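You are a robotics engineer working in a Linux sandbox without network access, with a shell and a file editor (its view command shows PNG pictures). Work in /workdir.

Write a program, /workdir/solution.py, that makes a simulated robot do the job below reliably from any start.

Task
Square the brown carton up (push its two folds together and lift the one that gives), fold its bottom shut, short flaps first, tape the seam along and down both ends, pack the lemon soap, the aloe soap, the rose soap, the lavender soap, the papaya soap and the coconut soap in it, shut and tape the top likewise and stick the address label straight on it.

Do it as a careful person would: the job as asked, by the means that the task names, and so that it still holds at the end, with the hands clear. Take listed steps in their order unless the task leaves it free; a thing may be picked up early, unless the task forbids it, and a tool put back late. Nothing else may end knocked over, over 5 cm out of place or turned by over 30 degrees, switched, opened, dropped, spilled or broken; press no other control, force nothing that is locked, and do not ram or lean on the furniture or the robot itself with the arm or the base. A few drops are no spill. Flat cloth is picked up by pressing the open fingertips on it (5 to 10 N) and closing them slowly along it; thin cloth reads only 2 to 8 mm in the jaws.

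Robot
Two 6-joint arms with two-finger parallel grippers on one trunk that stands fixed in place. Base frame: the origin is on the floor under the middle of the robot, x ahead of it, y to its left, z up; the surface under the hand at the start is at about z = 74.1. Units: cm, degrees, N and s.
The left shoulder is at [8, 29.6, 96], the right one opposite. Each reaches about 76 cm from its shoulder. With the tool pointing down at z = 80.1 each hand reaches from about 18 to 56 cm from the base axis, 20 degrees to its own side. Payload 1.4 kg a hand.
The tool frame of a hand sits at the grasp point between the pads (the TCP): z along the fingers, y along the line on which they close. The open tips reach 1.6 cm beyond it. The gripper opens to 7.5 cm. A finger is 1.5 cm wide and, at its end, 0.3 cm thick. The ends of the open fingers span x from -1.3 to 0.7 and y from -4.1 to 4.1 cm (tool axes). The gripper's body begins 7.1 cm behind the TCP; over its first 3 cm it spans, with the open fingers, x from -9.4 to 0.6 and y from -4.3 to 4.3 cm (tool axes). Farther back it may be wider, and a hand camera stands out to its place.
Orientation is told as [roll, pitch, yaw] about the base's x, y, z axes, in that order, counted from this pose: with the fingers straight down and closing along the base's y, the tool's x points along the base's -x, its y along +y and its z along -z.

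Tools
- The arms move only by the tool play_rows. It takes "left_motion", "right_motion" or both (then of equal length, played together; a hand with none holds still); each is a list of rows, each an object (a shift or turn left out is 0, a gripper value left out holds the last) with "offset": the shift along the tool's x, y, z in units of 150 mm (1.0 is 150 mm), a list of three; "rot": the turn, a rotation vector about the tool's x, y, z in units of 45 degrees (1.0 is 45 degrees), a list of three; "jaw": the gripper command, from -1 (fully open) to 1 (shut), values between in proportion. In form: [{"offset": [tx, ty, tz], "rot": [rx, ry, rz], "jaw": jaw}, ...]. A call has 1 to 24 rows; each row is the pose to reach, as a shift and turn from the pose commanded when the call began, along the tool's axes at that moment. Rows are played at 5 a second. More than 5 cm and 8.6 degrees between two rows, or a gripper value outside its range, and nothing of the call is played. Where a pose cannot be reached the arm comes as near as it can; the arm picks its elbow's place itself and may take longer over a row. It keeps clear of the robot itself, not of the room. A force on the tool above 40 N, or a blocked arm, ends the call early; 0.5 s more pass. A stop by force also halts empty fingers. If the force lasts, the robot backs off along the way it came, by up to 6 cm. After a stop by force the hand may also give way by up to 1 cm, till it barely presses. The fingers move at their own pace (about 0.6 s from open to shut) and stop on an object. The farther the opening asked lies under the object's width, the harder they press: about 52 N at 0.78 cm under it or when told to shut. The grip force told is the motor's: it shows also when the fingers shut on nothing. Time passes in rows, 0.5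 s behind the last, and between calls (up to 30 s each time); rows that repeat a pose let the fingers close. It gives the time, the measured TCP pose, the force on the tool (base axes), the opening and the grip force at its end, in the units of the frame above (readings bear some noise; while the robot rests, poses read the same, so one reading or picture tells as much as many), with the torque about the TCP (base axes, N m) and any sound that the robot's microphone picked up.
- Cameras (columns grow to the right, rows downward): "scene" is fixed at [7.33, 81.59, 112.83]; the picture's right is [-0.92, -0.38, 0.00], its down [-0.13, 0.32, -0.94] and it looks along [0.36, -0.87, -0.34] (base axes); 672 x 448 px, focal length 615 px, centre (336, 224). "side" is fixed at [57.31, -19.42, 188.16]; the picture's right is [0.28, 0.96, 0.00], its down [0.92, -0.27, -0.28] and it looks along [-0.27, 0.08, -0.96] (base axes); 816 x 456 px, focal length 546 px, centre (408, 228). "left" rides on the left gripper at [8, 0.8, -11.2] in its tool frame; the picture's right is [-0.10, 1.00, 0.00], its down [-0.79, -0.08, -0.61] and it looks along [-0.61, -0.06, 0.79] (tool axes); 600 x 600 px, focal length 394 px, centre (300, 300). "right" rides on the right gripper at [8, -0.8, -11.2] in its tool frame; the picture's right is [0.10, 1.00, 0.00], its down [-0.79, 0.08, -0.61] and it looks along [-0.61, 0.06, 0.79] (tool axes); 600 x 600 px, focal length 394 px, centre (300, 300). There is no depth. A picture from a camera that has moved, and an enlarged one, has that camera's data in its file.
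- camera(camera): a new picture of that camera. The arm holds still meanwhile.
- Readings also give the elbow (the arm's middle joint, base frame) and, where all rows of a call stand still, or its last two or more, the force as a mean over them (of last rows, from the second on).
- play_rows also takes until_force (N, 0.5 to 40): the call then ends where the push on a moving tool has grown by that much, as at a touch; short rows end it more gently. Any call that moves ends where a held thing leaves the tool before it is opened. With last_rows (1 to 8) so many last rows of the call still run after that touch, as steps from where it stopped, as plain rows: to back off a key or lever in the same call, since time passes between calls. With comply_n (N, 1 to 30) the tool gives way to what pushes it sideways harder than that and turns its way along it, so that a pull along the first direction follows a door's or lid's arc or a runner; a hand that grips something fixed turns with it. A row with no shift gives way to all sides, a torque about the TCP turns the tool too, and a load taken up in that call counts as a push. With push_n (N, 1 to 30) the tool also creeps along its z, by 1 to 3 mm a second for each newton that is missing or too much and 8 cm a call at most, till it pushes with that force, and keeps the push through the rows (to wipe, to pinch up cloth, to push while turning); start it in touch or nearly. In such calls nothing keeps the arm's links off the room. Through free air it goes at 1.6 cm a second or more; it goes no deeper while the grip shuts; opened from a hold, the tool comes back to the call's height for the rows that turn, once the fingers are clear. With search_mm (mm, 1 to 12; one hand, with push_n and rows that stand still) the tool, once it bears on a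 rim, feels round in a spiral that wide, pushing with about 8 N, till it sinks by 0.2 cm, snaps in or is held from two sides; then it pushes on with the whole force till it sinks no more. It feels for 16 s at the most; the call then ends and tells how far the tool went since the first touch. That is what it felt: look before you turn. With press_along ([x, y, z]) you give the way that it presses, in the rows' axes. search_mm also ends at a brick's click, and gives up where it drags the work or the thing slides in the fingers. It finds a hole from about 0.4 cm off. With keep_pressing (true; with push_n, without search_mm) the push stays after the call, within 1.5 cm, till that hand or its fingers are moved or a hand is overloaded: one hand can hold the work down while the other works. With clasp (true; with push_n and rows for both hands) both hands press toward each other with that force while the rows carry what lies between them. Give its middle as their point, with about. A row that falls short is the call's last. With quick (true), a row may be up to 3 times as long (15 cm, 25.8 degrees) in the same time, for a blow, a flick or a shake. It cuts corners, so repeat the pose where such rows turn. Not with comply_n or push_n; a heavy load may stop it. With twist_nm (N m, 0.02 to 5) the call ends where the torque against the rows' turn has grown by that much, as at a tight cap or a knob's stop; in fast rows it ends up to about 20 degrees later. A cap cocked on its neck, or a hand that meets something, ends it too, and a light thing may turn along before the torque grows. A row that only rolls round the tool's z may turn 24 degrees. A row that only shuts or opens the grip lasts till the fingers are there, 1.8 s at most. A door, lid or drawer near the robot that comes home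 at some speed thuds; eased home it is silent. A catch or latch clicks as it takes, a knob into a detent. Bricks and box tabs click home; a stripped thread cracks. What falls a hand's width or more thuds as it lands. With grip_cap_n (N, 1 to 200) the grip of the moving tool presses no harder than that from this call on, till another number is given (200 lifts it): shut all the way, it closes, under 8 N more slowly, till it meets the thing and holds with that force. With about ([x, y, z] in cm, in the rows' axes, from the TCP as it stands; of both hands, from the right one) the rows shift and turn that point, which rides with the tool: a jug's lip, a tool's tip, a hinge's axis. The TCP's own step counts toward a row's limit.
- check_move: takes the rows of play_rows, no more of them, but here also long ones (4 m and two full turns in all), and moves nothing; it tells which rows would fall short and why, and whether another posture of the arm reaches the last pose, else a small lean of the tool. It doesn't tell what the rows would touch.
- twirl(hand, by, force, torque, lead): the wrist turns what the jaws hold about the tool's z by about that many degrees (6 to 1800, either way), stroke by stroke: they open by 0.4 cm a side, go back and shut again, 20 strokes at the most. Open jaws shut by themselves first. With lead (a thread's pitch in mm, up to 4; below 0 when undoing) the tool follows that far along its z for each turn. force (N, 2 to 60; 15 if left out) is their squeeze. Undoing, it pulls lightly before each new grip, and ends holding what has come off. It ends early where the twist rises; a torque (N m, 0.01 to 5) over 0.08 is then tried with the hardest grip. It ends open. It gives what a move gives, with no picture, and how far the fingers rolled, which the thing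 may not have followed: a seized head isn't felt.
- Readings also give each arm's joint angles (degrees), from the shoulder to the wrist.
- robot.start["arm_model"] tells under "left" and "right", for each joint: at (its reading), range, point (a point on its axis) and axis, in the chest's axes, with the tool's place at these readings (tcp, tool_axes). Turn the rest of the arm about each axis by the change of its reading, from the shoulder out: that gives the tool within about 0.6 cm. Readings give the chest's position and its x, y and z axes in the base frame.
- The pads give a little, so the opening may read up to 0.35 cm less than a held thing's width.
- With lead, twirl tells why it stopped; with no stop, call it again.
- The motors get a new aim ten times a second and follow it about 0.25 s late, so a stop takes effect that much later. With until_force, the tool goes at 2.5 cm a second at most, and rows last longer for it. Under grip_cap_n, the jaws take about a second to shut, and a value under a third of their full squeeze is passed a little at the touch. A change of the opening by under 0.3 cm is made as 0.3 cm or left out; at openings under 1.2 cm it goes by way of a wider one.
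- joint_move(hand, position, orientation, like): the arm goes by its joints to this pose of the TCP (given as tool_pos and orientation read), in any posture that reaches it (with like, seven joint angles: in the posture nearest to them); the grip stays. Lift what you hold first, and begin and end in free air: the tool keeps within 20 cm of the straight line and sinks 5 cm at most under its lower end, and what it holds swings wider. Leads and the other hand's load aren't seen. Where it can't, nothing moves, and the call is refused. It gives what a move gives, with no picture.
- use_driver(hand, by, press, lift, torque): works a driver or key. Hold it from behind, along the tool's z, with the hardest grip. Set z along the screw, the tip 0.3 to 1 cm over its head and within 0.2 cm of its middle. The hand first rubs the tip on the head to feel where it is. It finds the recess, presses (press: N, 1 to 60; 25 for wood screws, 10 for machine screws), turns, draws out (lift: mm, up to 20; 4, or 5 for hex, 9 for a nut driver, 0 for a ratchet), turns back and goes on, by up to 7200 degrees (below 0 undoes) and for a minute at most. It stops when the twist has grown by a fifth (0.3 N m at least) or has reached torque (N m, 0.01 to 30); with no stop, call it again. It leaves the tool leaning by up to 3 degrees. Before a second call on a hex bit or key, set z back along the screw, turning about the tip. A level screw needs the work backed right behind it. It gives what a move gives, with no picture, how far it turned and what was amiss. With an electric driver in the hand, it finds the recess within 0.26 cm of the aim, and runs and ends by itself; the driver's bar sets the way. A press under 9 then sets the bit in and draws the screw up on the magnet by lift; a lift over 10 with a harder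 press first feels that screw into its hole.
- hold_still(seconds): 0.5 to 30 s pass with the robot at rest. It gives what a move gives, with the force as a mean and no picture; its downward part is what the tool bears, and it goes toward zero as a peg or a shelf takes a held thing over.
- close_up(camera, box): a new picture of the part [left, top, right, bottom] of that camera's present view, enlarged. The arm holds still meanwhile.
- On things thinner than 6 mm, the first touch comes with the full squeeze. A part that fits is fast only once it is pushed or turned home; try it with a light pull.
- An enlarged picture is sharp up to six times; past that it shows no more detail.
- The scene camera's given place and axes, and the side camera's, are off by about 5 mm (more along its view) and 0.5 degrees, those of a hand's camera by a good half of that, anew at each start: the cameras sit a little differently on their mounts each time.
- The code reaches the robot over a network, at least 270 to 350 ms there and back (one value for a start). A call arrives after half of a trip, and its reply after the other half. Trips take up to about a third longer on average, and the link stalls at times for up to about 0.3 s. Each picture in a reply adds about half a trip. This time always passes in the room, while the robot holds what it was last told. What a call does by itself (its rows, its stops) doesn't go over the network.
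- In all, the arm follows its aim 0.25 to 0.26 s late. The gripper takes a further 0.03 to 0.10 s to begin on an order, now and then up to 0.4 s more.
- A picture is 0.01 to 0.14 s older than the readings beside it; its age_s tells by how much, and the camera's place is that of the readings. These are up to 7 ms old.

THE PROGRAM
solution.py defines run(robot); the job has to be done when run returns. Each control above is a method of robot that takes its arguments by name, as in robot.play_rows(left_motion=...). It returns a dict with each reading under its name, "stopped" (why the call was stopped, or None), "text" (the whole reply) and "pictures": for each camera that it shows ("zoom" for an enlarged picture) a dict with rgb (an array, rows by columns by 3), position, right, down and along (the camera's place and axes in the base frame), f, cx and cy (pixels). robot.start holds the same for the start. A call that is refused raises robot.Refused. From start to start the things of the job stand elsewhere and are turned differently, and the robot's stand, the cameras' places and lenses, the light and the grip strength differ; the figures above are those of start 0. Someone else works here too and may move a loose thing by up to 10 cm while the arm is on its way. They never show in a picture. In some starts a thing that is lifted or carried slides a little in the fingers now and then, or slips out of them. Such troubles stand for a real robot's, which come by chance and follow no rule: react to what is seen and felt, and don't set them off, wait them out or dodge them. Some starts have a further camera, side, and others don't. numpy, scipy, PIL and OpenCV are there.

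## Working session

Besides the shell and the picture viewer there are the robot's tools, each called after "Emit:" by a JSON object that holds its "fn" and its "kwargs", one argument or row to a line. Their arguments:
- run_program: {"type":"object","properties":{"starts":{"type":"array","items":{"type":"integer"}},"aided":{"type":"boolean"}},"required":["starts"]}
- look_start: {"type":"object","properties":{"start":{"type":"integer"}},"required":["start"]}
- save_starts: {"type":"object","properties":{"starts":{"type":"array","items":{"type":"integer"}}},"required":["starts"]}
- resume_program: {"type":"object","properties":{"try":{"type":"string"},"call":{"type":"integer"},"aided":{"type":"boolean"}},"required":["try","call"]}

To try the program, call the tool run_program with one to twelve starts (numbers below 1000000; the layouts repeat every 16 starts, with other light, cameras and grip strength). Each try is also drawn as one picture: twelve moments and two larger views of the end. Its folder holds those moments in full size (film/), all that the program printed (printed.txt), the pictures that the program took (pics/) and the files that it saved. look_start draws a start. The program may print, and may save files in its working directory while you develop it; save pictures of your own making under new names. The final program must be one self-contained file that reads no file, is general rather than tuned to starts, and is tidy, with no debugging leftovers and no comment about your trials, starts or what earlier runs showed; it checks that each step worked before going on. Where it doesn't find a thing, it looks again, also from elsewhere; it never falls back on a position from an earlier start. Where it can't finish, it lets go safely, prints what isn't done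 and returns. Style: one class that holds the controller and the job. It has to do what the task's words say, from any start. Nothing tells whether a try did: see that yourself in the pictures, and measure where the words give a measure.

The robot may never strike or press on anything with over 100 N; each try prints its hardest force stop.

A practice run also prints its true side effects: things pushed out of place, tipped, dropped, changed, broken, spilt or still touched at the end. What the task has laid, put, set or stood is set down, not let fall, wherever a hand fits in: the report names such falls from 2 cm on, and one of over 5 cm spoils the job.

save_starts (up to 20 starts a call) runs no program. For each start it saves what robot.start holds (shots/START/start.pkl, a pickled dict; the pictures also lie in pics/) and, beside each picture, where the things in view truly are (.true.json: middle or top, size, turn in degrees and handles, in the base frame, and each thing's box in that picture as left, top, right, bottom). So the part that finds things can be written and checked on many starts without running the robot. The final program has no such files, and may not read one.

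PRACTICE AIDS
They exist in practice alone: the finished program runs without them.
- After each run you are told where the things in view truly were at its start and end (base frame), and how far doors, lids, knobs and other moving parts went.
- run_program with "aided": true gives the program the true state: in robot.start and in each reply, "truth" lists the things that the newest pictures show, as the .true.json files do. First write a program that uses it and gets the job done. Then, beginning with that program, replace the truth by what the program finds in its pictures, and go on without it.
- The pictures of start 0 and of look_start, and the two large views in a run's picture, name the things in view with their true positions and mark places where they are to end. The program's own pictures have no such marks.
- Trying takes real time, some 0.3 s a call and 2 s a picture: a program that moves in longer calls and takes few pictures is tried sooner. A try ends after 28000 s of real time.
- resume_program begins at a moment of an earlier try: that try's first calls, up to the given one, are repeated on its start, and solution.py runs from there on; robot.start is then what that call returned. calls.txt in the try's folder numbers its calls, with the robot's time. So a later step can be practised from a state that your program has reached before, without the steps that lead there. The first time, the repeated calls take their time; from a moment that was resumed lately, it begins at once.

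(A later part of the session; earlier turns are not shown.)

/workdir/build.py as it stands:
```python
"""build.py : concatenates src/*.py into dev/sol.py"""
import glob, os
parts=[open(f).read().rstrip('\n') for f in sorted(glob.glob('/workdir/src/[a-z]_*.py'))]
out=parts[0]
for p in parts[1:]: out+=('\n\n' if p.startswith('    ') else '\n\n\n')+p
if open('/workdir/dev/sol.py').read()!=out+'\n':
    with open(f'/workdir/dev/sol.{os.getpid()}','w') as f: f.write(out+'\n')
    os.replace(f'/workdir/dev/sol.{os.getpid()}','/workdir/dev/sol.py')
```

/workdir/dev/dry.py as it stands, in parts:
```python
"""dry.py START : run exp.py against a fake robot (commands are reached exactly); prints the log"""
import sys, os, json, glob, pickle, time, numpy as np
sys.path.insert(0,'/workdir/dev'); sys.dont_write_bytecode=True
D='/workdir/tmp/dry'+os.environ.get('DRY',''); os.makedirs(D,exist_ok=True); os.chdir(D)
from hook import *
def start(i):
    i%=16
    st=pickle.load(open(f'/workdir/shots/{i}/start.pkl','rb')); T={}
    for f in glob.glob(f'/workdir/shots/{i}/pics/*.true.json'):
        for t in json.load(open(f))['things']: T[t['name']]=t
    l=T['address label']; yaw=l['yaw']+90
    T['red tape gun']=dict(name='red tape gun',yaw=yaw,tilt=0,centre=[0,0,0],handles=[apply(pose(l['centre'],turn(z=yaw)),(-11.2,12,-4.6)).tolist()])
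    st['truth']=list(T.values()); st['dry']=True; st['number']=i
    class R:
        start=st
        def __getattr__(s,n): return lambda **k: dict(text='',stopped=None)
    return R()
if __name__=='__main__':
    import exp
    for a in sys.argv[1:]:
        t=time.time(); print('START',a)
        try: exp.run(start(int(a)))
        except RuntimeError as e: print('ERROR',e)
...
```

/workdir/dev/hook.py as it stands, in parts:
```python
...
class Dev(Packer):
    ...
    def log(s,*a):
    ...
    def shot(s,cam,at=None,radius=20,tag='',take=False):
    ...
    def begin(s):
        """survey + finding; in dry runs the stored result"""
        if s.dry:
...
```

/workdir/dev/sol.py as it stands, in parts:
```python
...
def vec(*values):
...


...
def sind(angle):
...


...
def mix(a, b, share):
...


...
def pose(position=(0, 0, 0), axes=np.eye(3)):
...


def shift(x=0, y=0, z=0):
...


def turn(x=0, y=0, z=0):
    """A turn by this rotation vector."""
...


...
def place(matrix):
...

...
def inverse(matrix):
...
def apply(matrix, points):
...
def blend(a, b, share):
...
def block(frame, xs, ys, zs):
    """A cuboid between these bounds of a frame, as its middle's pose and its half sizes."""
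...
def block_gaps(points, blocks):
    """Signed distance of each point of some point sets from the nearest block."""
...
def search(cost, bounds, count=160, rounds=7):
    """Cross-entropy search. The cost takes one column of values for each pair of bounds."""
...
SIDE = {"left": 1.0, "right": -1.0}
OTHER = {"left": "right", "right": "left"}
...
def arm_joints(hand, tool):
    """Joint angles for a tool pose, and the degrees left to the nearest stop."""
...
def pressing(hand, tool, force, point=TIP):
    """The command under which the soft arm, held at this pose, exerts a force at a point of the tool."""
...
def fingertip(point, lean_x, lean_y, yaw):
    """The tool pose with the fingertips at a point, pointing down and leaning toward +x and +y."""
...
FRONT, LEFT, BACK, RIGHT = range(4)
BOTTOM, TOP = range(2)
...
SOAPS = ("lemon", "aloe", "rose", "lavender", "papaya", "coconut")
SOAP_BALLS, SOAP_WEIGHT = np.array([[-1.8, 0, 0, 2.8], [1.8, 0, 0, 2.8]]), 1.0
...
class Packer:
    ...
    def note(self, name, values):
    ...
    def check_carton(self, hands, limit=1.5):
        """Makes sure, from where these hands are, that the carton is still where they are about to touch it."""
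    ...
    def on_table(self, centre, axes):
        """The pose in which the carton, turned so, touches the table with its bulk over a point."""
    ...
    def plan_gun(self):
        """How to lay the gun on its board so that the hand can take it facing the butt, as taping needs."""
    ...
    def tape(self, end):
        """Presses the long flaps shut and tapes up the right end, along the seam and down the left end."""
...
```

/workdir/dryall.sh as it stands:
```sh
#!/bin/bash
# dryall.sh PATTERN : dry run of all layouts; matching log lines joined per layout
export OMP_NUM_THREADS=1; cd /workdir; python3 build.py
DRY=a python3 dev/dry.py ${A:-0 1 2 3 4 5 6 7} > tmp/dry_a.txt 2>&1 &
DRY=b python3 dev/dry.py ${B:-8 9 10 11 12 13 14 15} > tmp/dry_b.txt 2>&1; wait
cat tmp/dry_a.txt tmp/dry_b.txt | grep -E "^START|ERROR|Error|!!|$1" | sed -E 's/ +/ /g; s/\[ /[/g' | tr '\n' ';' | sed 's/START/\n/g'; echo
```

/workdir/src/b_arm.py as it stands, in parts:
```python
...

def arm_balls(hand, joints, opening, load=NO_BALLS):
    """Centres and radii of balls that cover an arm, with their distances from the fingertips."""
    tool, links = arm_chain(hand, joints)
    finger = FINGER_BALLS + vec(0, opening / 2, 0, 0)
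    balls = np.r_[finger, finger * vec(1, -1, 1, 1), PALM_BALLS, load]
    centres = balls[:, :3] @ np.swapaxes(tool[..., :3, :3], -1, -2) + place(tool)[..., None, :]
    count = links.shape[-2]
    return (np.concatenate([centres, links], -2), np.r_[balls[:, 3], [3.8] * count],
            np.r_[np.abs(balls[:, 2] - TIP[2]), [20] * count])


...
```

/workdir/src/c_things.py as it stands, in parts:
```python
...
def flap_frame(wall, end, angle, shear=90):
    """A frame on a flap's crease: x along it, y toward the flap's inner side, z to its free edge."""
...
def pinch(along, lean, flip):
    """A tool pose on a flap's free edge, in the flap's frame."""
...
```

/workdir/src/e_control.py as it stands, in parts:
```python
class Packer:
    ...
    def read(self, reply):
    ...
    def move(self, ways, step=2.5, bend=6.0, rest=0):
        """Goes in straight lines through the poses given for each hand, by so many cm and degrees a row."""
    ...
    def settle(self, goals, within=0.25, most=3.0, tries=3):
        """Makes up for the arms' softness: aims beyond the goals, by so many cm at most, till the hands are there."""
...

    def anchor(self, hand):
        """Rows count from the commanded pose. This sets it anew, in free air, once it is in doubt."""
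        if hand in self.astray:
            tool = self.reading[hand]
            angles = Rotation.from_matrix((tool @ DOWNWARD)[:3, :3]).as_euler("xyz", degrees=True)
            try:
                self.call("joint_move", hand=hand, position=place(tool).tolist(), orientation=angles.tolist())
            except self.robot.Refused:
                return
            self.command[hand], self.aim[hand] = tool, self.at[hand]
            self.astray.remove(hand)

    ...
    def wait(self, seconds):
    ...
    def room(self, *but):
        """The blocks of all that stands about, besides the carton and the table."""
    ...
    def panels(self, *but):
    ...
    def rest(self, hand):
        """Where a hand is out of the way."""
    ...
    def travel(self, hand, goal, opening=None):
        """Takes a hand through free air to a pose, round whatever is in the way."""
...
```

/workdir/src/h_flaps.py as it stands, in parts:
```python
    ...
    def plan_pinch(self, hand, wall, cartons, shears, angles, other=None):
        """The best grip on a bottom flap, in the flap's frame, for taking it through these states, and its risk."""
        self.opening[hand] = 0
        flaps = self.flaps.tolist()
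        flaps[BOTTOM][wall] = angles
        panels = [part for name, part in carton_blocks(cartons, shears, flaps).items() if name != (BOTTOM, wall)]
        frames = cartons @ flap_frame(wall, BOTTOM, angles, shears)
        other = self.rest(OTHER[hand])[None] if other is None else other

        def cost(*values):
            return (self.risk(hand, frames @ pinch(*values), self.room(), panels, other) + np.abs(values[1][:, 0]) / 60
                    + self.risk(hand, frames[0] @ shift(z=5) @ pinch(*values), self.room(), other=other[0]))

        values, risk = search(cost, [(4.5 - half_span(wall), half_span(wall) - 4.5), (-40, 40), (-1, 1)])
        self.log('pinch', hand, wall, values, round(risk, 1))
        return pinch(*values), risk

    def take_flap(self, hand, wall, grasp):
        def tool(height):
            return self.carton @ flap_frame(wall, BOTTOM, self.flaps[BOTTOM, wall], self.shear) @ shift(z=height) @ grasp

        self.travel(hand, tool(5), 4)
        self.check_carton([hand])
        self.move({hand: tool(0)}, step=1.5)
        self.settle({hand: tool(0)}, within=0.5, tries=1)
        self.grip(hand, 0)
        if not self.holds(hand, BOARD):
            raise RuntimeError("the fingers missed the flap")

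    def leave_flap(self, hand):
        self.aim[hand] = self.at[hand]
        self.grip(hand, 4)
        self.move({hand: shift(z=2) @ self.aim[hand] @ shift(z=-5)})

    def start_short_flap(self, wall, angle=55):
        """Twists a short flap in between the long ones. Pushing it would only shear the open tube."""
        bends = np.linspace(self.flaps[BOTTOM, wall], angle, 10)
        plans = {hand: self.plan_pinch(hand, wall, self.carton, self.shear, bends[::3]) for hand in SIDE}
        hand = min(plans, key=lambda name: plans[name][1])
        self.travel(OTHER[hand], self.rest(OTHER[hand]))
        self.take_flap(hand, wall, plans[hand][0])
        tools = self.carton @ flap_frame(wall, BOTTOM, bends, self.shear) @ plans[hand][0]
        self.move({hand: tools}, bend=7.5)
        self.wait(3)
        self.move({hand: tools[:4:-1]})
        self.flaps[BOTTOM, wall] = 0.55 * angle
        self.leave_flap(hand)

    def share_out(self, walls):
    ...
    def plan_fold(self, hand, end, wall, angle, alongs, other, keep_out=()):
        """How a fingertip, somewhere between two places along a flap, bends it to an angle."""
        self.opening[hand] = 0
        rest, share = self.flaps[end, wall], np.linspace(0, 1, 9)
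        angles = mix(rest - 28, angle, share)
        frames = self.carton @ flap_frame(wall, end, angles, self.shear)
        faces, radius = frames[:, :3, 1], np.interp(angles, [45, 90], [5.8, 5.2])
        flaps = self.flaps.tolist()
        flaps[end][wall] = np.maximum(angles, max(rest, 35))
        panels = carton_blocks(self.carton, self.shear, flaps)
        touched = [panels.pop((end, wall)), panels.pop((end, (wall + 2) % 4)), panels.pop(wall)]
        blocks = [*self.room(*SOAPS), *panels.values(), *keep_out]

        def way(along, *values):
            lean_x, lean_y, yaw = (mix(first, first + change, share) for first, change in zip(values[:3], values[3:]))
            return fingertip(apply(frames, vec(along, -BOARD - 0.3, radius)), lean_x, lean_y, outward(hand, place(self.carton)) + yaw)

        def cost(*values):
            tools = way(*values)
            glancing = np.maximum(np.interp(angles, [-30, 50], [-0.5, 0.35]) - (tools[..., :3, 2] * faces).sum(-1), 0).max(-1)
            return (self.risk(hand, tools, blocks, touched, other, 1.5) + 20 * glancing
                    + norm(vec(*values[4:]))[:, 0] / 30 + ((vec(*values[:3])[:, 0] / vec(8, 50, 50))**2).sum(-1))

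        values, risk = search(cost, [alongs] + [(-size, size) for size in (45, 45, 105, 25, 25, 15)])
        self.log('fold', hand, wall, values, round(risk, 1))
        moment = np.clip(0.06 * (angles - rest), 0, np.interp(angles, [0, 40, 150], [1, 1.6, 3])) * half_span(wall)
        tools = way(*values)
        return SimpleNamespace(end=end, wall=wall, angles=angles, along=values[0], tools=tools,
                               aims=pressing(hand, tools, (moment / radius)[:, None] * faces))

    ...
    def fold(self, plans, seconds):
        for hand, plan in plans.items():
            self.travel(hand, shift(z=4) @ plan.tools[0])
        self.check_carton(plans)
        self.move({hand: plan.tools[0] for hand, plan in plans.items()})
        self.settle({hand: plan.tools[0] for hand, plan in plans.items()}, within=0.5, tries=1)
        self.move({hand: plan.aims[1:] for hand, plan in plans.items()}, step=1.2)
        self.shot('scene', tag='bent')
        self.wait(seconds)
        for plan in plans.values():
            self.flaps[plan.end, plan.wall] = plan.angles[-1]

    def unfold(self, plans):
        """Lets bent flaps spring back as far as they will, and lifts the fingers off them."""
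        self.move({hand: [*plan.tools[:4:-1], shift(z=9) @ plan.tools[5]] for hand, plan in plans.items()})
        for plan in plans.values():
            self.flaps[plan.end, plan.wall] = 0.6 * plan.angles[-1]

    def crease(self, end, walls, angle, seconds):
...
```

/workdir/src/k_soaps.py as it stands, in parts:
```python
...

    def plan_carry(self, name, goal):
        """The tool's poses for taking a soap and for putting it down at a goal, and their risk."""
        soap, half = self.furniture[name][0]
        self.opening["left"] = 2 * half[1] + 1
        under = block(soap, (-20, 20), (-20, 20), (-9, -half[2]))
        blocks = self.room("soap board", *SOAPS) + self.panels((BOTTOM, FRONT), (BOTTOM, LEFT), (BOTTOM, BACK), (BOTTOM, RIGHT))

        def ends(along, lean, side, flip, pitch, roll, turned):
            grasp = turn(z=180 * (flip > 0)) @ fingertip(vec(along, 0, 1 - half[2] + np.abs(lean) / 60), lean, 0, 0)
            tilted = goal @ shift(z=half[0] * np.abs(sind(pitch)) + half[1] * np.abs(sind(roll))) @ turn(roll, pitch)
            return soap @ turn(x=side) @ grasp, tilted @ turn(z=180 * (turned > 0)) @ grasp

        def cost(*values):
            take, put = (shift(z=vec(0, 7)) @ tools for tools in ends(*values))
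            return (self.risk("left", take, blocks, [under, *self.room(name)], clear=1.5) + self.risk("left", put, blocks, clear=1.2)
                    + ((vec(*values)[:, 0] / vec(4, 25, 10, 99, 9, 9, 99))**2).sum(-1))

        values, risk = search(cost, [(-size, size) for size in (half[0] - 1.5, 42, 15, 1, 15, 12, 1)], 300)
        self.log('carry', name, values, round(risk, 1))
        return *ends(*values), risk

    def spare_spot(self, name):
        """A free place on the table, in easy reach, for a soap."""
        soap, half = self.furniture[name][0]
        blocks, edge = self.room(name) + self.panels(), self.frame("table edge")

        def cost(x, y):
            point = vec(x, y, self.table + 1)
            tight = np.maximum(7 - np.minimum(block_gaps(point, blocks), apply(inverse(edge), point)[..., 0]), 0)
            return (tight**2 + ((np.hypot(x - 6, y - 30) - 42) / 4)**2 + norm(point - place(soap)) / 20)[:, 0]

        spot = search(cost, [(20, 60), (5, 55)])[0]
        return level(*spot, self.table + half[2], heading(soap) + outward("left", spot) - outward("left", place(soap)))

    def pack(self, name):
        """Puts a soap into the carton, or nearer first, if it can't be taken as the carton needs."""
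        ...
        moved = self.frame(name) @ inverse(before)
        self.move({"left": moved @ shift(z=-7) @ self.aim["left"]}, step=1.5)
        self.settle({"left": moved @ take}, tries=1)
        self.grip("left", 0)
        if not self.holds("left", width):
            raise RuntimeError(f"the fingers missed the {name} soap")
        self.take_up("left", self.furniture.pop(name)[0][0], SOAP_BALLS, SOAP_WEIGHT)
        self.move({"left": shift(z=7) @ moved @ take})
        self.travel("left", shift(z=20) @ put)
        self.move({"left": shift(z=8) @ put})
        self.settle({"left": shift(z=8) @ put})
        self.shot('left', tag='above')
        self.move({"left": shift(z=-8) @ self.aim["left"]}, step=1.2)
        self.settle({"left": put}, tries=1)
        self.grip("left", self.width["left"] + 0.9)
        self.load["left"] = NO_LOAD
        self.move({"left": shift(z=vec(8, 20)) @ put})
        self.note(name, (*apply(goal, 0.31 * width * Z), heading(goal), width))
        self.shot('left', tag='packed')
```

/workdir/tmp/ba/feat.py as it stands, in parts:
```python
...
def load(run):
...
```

```bash
cd /workdir && sed -i 's/opening, load=NO_BALLS)/opening, load)/' src/b_arm.py && cat > brief.sh <<'E'
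#!/bin/bash
sed -E 's/(pinch|fold|touch|clasp) (l|r)[a-z]+( [0-9])? \[[^]]*\]/\1 \2\3/g; s/carry ([a-z]{3})[a-z]* \[[^]]*\]/\1/g; s/;[a-z]+( [lr])?( [0-9])? [0-2]\.[0-9]//g; s/ !! margin (l|r)[a-z]+/!\1/g' | cut -c1-${1:-600}
E
chmod +x brief.sh; ./dryall.sh "^touch|^pinch|^fold|took|^gun|^clasp|^carry|^label" | ./brief.sh
```

```text
 0;gun [-0.6 -1.6 24.7 14.4] 0.1;pinch l 3 1444.7;pinch l 1 399.0;!l -9.0 [28.8 58.1 13.8 82.2 59.8 13.5];!r 1.1 [48.7 6.6 77.8 86.9 99.1 -92.3];touch l 33.1;clasp r 66.4;!r -1.5 [7.4 59.6 57.6 89.5 55.4 -16.8];!r -0.4 [7.4 60.1 58.2 88.4 55.4 -16.8];!r -0.1 [2.1 65.1 52.4 88.1 62.9 -21.7];!l -13.5 [50.6 60.6 13.8 81.3 88.6 -18.2];ERROR the left arm can't reach that far;start 0 took 22.0;
 1;gun [-1.3 -3.7 37. 15.9] 0.2;pinch l 3 1360.1;pinch l 1 392.8;!r 0.3 [28.5 22.3 64.5 87.7 93.4 9. ];!l -11.6 [27. 57.4 13.8 81.7 59.4 12.9];ERROR the left arm can't reach that far;start 1 took 12.2;
 2;gun [-4. -8. 38.3 14.7] 0.5;pinch l 3 1235.6;pinch l 1 397.1;!r -0.4 [27.4 21.1 66.1 88.4 89.2 8. ];!l -11.2 [29.6 55.9 13.8 83.8 66.9 15.9];ERROR the left arm can't reach that far;start 2 took 10.6;
 3;gun [-3.9 -10.7 48.9 15.6] 0.8;pinch l 3 643.7;pinch l 1 273.0;pinch r 1 3.1;!r -2.7 [29.5 33.1 50.5 90.7 86.4 3.8];!l -4.2 [22.8 57.6 13.8 83.1 60. 8.8];!r -3.8 [51.1 21.6 59.1 91.8 100.4 -90.2];!r 1.5 [49.6 18.8 62.5 86.5 98.5 -85.7];touch l 68.5;clasp r 14.3;clasp r 140.4;!r -0.1 [1.1 38.7 152.5 -88.1 47.6 -2.4];!r -1.6 [4.9 38.9 153. -89.6 51.4 -1.3];!r -2.2 [9.5 39.1 153.2 -90.2 47.8 0.7];!r -4.0 [13. 67.3 41. 92. 53.1 -11.3];!r -2.8 [13. 67.6 41.9 90.8 53.1 -11.3];!r -4.0 [7.5 72.9 35.2 92. 60.3 -16.4];lem 3.0;alo 3.3;ros 3.7;lav 3.6;!l -48.6 [46.1 58.1 13.8 95.7 95.1 -23.1];ERROR the
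 4;gun [-0.7 -2.6 29.5 14.6] 0.1;pinch l 3 1215.2;pinch l 1 396.4;!r -0.2 [27.4 20.9 66.3 88.2 89.2 8. ];!l -6.3 [29. 56.1 13.8 83.1 65.7 18.5];!l -0.4 [36.1 44.7 22.9 83.2 69.3 25.3];touch l 47.0;clasp r 20.5;clasp r 67.3;!r -2.3 [9.2 59.2 55.7 90.3 55.3 -14.9];!r -1.2 [9.2 59.7 56.4 89.2 55.3 -14.9];!r -0.8 [3.8 64.3 51.2 88.8 62.8 -19.9];!l -13.7 [49.9 59.4 13.8 83.5 89.7 -19.3];ERROR the left arm can't reach that far;start 4 took 24.9;
 5;gun [0.1 -1.1 20. 15.2] 0.0;pinch l 3 1522.5;pinch l 1 413.1;!r 2.0 [14.4 19.5 66.7 86. 83.6 -5.5];!r -2.7 [25.3 24.9 61.8 90.7 88.1 3.3];!l -4.5 [46.9 34.4 47.6 92.5 90.5 89.4];!l -5.5 [28.1 57.7 13.8 80.4 59.9 16.9];!r -0.2 [47.9 8.3 74.7 88.2 99. -92.6];touch l 37.5;clasp r 66.0;!r -3.4 [7.2 60.8 54.4 91.4 54.4 -17.4];!r -2.3 [7.2 61.2 55. 90.3 54.4 -17.4];!r -2.3 [1.8 66.4 48.7 90.3 61.8 -22.3];lem 3.5;!l -23.5 [50.1 60.4 13.8 82.4 89.2 -18.7];ERROR the left arm can't reach that far;start 5 took 21.4;
 6;gun [-0.5 -2.1 27.8 14.6] 0.1;pinch l 3 1371.2;pinch l 1 393.6;!r -0.3 [28.5 23. 63.2 88.3 93.4 9. ];!l 2.0 [43.3 27.3 59.4 86. 84. 97.9];!l -9.8 [26.8 57.2 13.8 81.2 59.8 14. ];!r -2.1 [48.2 11.9 69.2 90.1 99. -93.1];touch l 48.8;clasp r 70.0;!r -4.0 [8.6 61.6 50.6 92. 54.3 -15.9];!r -2.9 [8.6 62. 51.4 90.9 54.3 -15.9];!r -3.0 [3.3 67.1 45.2 91. 61.7 -20.9];!l -27.7 [49.5 59.8 13.8 84.8 92. -20.4];ERROR the left arm can't reach that far;start 6 took 22.5;
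 7;gun [-0.7 -3.3 35.3 16. ] 0.1;pinch l 3 1081.1;pinch l 1 370.3;!r 0.9 [13.8 21.2 67.6 87.1 75. -23. ];!r -0.2 [26.7 24.5 65.1 88.2 84.7 -7.9];!l -2.5 [47.3 30.7 55.9 90.5 92.3 101.3];!l -4.5 [29.5 57.4 13.8 82.9 66.3 14.5];touch l 37.4;clasp r 63.8;!r -2.4 [8.7 62.5 54.3 90.4 54.2 -15.6];!r -1.4 [8.7 63. 54.9 89.4 54.2 -15.6];!r -1.6 [3.3 68.1 48.6 89.6 61.7 -20.5];!l -5.3 [50.1 60.8 13.8 82.3 90.5 -19.4];!l -5.3 [50.1 60.8 13.8 82.3 90.5 -19.4];ros 3.4;lav 3.5;!l -35.4 [50.2 58.3 13.8 88.6 91.6 -19.5];ERROR the left arm can't reach that far;start 7 took 29.0;
 8;gun [-1.8 -6.6 47.5 16.4] 0.4;pinch l 3 1058.0;pinch l 1 365.8;!r 1.9 [13.8 21. 68.7 86.1 75. -23. ];!r 0.7 [26.7 24.3 66.3 87.3 84.7 -7.9];!l -11.1 [29.3 58.2 13.8 84.1 65.1 12.9];ERROR the left arm can't reach that far;start 8 took 10.5;
 9;gun [-0.4 -3.2 35.4 14.3] 0.1;pinch l 3 1063.3;pinch l 1 367.4;!r 1.5 [13.8 21.1 68.2 86.5 75. -23. ];!r 0.3 [26.7 24.4 65.8 87.7 84.7 -7.9];!l -7.5 [29.3 57.8 13.8 83.7 66.8 19. ];touch l 36.0;clasp r 63.8;!r -2.4 [8.7 62.9 54. 90.4 54.2 -15.6];!r -1.4 [8.7 63.4 54.5 89.4 54.2 -15.6];!r -1.7 [3.3 68.6 48.2 89.7 61.7 -20.5];!l -4.6 [50. 61. 13.8 82.1 90. -19.3];!l -4.6 [50. 61. 13.8 82.1 90. -19.3];!l -14.2 [51. 61.1 13.8 88.2 75.8 -13.4];ERROR the left arm can't reach that far;start 9 took 21.7;
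 10;gun [-1.1 -4. 38.7 14.4] 0.2;pinch l 3 1181.7;pinch l 1 391.0;!r 0.1 [26.8 22.4 65.3 87.9 85.6 -4.2];!l -6.0 [46.6 32.4 50.9 94. 90.2 98.5];!l -8.0 [29.4 56.4 13.8 83.3 66.5 16.1];touch l 44.4;clasp r 7.6;clasp r 64.4;!r -2.2 [8.6 60.2 55.7 90.2 53.9 -15.9];!r -1.2 [8.6 60.6 56.3 89.2 53.9 -15.9];!r -1.1 [3.2 65.5 50.6 89.1 61.3 -20.9];lem 3.5;!l -2.9 [49.8 59.5 13.8 80.6 89. -19.1];!l -2.9 [49.8 59.5 13.8 80.6 89. -19.1];alo 7.4;!l 1.2 [46.4 52.1 26.1 78.2 87.7 -19.3];!l -16.7 [51.8 59.6 13.8 87.6 77.9 -13.8];ERROR the left arm can't reach that far;start 10 took 24.1;
 11;gun [-0.5 -1.6 25.7 15. ] 0.1;pinch l 3 1091.3;pinch l 1 437.2;!l -6.9 [30.7 55.7 13.8 88.6 64.7 15.9];!r -0.4 [52.5 3.9 78.6 88.4 97. -91.4];!l -0.2 [37.6 44.4 23.2 87.6 66.3 22.4];touch l 38.4;clasp l 8.7;clasp r 6.4;!r 0.4 [8.5 55.2 66.2 87.6 54.4 -15.4];!r 1.5 [8.5 55.7 66.7 86.5 54.4 -15.4];!l 0.6 [54.3 53.1 25. 81.8 78. -10.2];!l 0.6 [54.3 53.1 25. 81.8 78. -10.2];!l -35.3 [53.8 59.9 13.8 97.5 96.8 -14.9];ERROR the left arm can't reach that far;start 11 took 27.6;
 12;gun [-4.9 -12.6 44.8 17.6] 1.5;pinch l 3 771.4;pinch l 1 314.8;!r -1.9 [31. 25.4 61.3 89.9 89.3 4.2];!l -10.4 [25.7 56.8 13.8 87.8 61.2 10.2];ERROR the left arm can't reach that far;start 12 took 11.3;
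 13;gun [-3.9 -8.2 40.7 14. ] 0.5;pinch l 3 1165.7;pinch l 1 388.5;!r 0.6 [26.8 22.2 66. 87.4 85.6 -4.2];!l -5.4 [46.6 32.2 51.7 93.4 90.2 98.5];!l -12.1 [30.8 56.1 13.8 84.2 63.2 -17.5];ERROR the left arm can't reach that far;start 13 took 11.4;
 14;gun [-4.4 -10.2 40.9 15.5] 0.7;pinch l 3 1203.0;pinch l 1 394.2;!r 0.2 [27.4 20.8 66.9 87.8 89.2 8. ];!l -11.7 [30.7 55.7 13.8 83.6 66.6 -0.4];ERROR the left arm can't reach that far;start 14 took 10.7;
 15;gun [-0.7 -3.9 36.8 15.3] 0.2;pinch l 3 1450.4;pinch l 1 395.4;!r -5.4 [27.8 28.7 54.4 93.4 92.6 6.8];!l 0.5 [44.7 29.5 54.5 87.5 90. 92.4];!l -11.9 [28.4 55.7 13.8 82.3 67.8 14.2];ERROR the left arm can't reach that far;start 15 took 11.5;
```

```bash
cd /workdir && python3 - <<'E'
p='/workdir/src/h_flaps.py'; s=open(p).read()
s=s.replace('''        plans = {hand: self.plan_pinch(hand, wall, self.carton, self.shear, bends[::3]) for hand in SIDE}
        hand = min(plans, key=lambda name: plans[name][1])
        self.travel(OTHER[hand], self.rest(OTHER[hand]))
        self.take_flap(hand, wall, plans[hand][0])
        tools = self.carton @ flap_frame(wall, BOTTOM, bends, self.shear) @ plans[hand][0]
        self.move({hand: tools}, bend=7.5)
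        self.wait(3)
        self.move({hand: tools[:4:-1]})
        self.flaps[BOTTOM, wall] = 0.55 * angle
        self.leave_flap(hand)
''','''        grasp = self.plan_pinch("right", wall, self.carton, self.shear, bends[::3])
        self.travel("left", self.rest("left"))
        self.take_flap("right", wall, grasp)
        tools = self.carton @ flap_frame(wall, BOTTOM, bends, self.shear) @ grasp
        self.move({"right": tools}, bend=7.5)
        self.wait(3)
        self.move({"right": tools[:4:-1]})
        self.flaps[BOTTOM, wall] = 0.55 * angle
        self.leave_flap("right")
''')
s=s.replace("through these states, and its risk.","through these states.").replace("        return pinch(*values), risk\n","        return pinch(*values)\n")
s=s.replace("frames[0] @ shift(z=5) @ pinch(*values)","frames[0] @ pinch(*values) @ shift(z=-6)")
s=s.replace("self.shear) @ shift(z=height) @ grasp","self.shear) @ grasp @ shift(z=-height)").replace("tool(5), 4)","tool(6), 4)")
s=s.replace("shift(z=2) @ self.aim[hand] @ shift(z=-5)","self.aim[hand] @ shift(z=-6.5)")
s=s.replace('''        rest, share = self.flaps[end, wall], np.linspace(0, 1, 9)
        angles = mix(rest - 28, angle, share)
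        frames = self.carton @ flap_frame(wall, end, angles, self.shear)
        faces, radius = frames[:, :3, 1], np.interp(angles, [45, 90], [5.8, 5.2])
''','''        rest, share = self.flaps[end, wall], np.linspace(0, 1, 10)
        angles = np.r_[rest - 12, np.linspace(rest - 18, angle, 9)]
        frames = self.carton @ flap_frame(wall, end, angles, self.shear)
        faces, radius = frames[:, :3, 1], np.r_[10, np.interp(angles[1:], [45, 90], [5.6, 5.2])]
''').replace("np.interp(angles, [-30, 50], [-0.5, 0.35])","np.interp(angles, [-20, 60], [-0.65, 0.35])").replace("(45, 45, 105, 25, 25, 15)","(45, 45, 105, 30, 30, 15)")
s=s.replace('''            self.travel(hand, shift(z=4) @ plan.tools[0])
        self.check_carton(plans)
        self.move({hand: plan.tools[0] for hand, plan in plans.items()})
        self.settle({hand: plan.tools[0] for hand, plan in plans.items()}, within=0.5, tries=1)
        self.move({hand: plan.aims[1:] for hand, plan in plans.items()}, step=1.2)
''','''            self.travel(hand, plan.tools[0])
        self.check_carton(plans)
        self.move({hand: plan.aims[1:] for hand, plan in plans.items()}, step=1.2)
''').replace("[*plan.tools[:4:-1], shift(z=9) @ plan.tools[5]]","[*plan.tools[:5:-1], shift(z=3) @ plan.tools[6] @ shift(z=-4)]")
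open(p,'w').write(s)

p='/workdir/src/k_soaps.py'; s=open(p).read()
a=s.index("    def plan_carry"); b=s.index("    def spare_spot")
s=s[:a]+'''    def plan_carry(self, name, goal):
        """The tool's pose for taking a soap, its way down to where it puts it at a goal, and their risk."""
        soap, half = self.furniture[name][0]
        self.opening["left"] = 2 * half[1] + 1
        under = block(soap, (-20, 20), (-20, 20), (-9, -half[2]))
        blocks = self.room("soap board", *SOAPS) + self.panels(*((BOTTOM, wall) for wall in range(4)))
        heights = mix(self.table + 22 - place(goal)[2], 0, vec(0, 0.25, 0.5, 0.75, 1))
        swerve = vec(1, 0.7, 0.35, 0, 0)

        def ends(along, lean, side, flip, pitch, roll, turned, aside, lean_x, lean_y):
            grasp = turn(z=180 * (flip > 0)) @ fingertip(vec(along, 0, 1 - half[2] + np.abs(lean) / 60), lean, 0, 0)
            way = (goal @ shift(aside * swerve, 0, heights + half[0] * np.abs(sind(pitch)) + half[1] * np.abs(sind(roll)))
                   @ turn(roll + lean_y * swerve, pitch + lean_x * swerve) @ turn(z=180 * (turned > 0)))
            return soap @ turn(x=side) @ grasp, way @ grasp, way

        def cost(*values):
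            take, put, way = ends(*values)
            scraping = np.maximum(3.2 - block_gaps(apply(way[:, :3, None], SOAP_BALLS[:, :3]), blocks), 0)
            return (self.risk("left", shift(z=vec(0, 7)) @ take, blocks, [under, *self.room(name)], clear=1.5)
                    + self.risk("left", put, blocks, clear=1.2) + (scraping**2).sum((1, 2))
                    + ((vec(*values)[:, 0] / vec(4, 25, 10, 99, 9, 9, 99, 8, 40, 30))**2).sum(-1))

        values, risk = search(cost, [(-size, size) for size in (half[0] - 1.5, 42, 15, 1, 15, 12, 1, 7, 35, 20)], 300, 10)
        self.log('carry', name, values, round(risk, 1))
        return *ends(*values)[:2], risk

'''+s[b:]
s=s.replace('''        self.travel("left", shift(z=20) @ put)
        self.move({"left": shift(z=8) @ put})
        self.settle({"left": shift(z=8) @ put})
        self.shot('left', tag='above')
        self.move({"left": shift(z=-8) @ self.aim["left"]}, step=1.2)
        self.settle({"left": put}, tries=1)
''','''        self.travel("left", put[0])
        self.steer("left", put)
''').replace('''self.move({"left": shift(z=vec(8, 20)) @ put})''','''self.move({"left": put[-2::-1]})''')
open(p,'w').write(s)

p='/workdir/src/e_control.py'; s=open(p).read()
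s=s.replace('''    def anchor(''','''    def steer(self, hand, way, step=1.5):
        """Goes through poses where there is little room, making up at each for what the arm fell short at the last."""
        slack = pose()
        for goal in way:
            self.move({hand: slack @ goal}, step=step)
            self.settle({hand: goal}, within=0.35, most=1.5, tries=1)
            slack = blend(goal, self.aim[hand], 0.7) @ inverse(goal)

    def anchor(''')
open(p,'w').write(s)
E
cat > tmp/scan.py <<'E'
import sys; sys.path.insert(0,'/workdir/dev')
from dry import *
import io, contextlib
def scan(layout,stage,x,y,yaw):
    s=Dev(start(layout)); s.begin(); out=[]; cur=[]
    s.save=lambda:0
    for k in('leaflet','soap board','tool board'): s.furniture[k]=s.furniture[k] if k=='tool board' else []
    s.station=vec(x,y,s.table); sol.WORK_YAW=yaw; s.shear=90.
    s.log=lambda *a: cur.append(a[-1]) if a[0] in('pinch','fold','touch','clasp','carry','label') else 0
    M=[99]
    def play(paths):
        for h,p in paths.items():
            M[0]=min(M[0],arm_joints(h,pressing(h,np.array(p),*s.load[h][1:]))[1].min(),arm_joints(h,np.array(p))[1].min()); s.aim[h]=s.at[h]=p[-1]
    s.play=play; s.travel=lambda h,g,o=None:(s.opening.update({h:s.opening[h] if o is None else o}),play({h:[g]}))
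    def step(n,f):
        cur.clear(); M[0]=99; f(); out.append(f'{n} {max(cur,default=0):.0f}/{M[0]:.0f}')
        for h in SIDE: s.aim[h]=s.at[h]=s.rest(h)
    s.plan_gun()
    if stage=='b':
        s.carton=s.on_table(s.station,turn(z=yaw)@turn(x=180))
        for w in (RIGHT,LEFT): step('p',lambda:s.start_short_flap(w))
        step('short',lambda:s.crease(BOTTOM,(LEFT,RIGHT),158,15)); step('long',lambda:s.crease(BOTTOM,(FRONT,BACK),90,8)); step('tape',lambda:s.tape(BOTTOM))
    else:
        s.flaps[BOTTOM]=90; s.carton=s.on_table(s.station,turn(z=yaw))
        for n in SOAPS[:4]:
            s.note(n,(42,32,s.table+4.2,0,5.0)); sp=s.spare_spot; s.spare_spot=s.slot; step(n[:2],lambda:s.pack(n))
            s.furniture.pop(n)
            for k in SOAPS[4:]: s.furniture.pop(k,0)
            s.note(n,(0,90,0,0,5.0))
        step('tuck',s.tuck_top); step('long',lambda:s.crease(TOP,(FRONT,BACK),90,5)); step('tape',lambda:s.tape(TOP)); step('label',s.lay_label)
    print(stage,x,y,yaw,'|',' '.join(out),flush=True)
for a in sys.argv[1:]:
    t=a.split(','); scan(8,t[0],*map(float,t[1:]))
E
export OMP_NUM_THREADS=1; python3 build.py; (DRY=a python3 tmp/scan.py b,37,-7,112 b,34,-7,112 b,37,-3,112 b,34,-3,112 b,37,-7,122 b,37,-3,122 b,34,-3,122 b,40,-3,122 b,37,-3,102 t,37,-7,112 t,37,-7,97 t,34,-7,97 > tmp/a.txt 2>&1 &) ; python3 tmp/scan.py t,37,0,97 t,34,0,97 t,34,-7,110 t,37,0,110 t,40,2,97 t,37,0,85; sleep 10; cat tmp/a.txt
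```

```text
t 37.0 0.0 97.0 | le 4/36 al 4/14 ro 4/27 la 4/13 tuck 2/11 long 0/11 tape 160/-54 label 1/28
t 34.0 0.0 97.0 | le 4/26 al 4/15 ro 4/30 la 4/13 tuck 2/13 long 0/7 tape 168/-54 label 1/28
t 34.0 -7.0 110.0 | le 4/27 al 4/12 ro 4/28 la 4/18 tuck 2/8 long 0/12 tape 27/-54 label 1/3
t 37.0 0.0 110.0 | le 4/25 al 4/21 ro 4/27 la 4/17 tuck 2/12 long 0/12 tape 90/-54 label 1/9
t 40.0 2.0 97.0 | le 4/34 al 4/14 ro 4/34 la 4/12 tuck 2/9 long 0/12 tape 145/-54 label 1/28
t 37.0 0.0 85.0 | le 4/44 al 4/12 ro 4/31 la 5/11 tuck 2/4 long 1/16 tape 97/-54 label 1/24
b 37.0 -7.0 112.0 | p 2/16 p 2/10 short 3/8 long 1/9 tape 35/-54
b 34.0 -7.0 112.0 | p 2/18 p 2/10 short 3/9 long 0/16 tape 33/-54
b 37.0 -3.0 112.0 | p 2/15 p 3/11 short 2/10 long 1/12 tape 60/-54
b 34.0 -3.0 112.0 | p 3/18 p 2/10 short 3/9 long 0/11 tape 63/-54
b 37.0 -7.0 122.0 | p 1/11 p 2/10 short 3/8 long 1/12 tape 4/-54
b 37.0 -3.0 122.0 | p 1/12 p 2/11 short 2/8 long 0/12 tape 18/-54
b 34.0 -3.0 122.0 | p 1/15 p 2/10 short 2/11 long 0/10 tape 14/-54
b 40.0 -3.0 122.0 | p 1/11 p 2/11 short 2/4 long 1/9 tape 21/-54
b 37.0 -3.0 102.0 | p 4/16 p 3/11 short 3/9 long 1/13 tape 163/-54
t 37.0 -7.0 112.0 | le 4/19 al 4/22 ro 4/26 la 4/18 tuck 2/8 long 0/9 tape 17/-54 label 1/-5
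t 37.0 -7.0 97.0 | le 4/30 al 4/13 ro 4/29 la 4/16 tuck 2/2 long 0/11 tape 154/-54 label 1/16
t 34.0 -7.0 97.0 | le 4/20 al 4/13 ro 4/29 la 4/16 tuck 2/11 long 0/12 tape 127/-54 label 1/18
```

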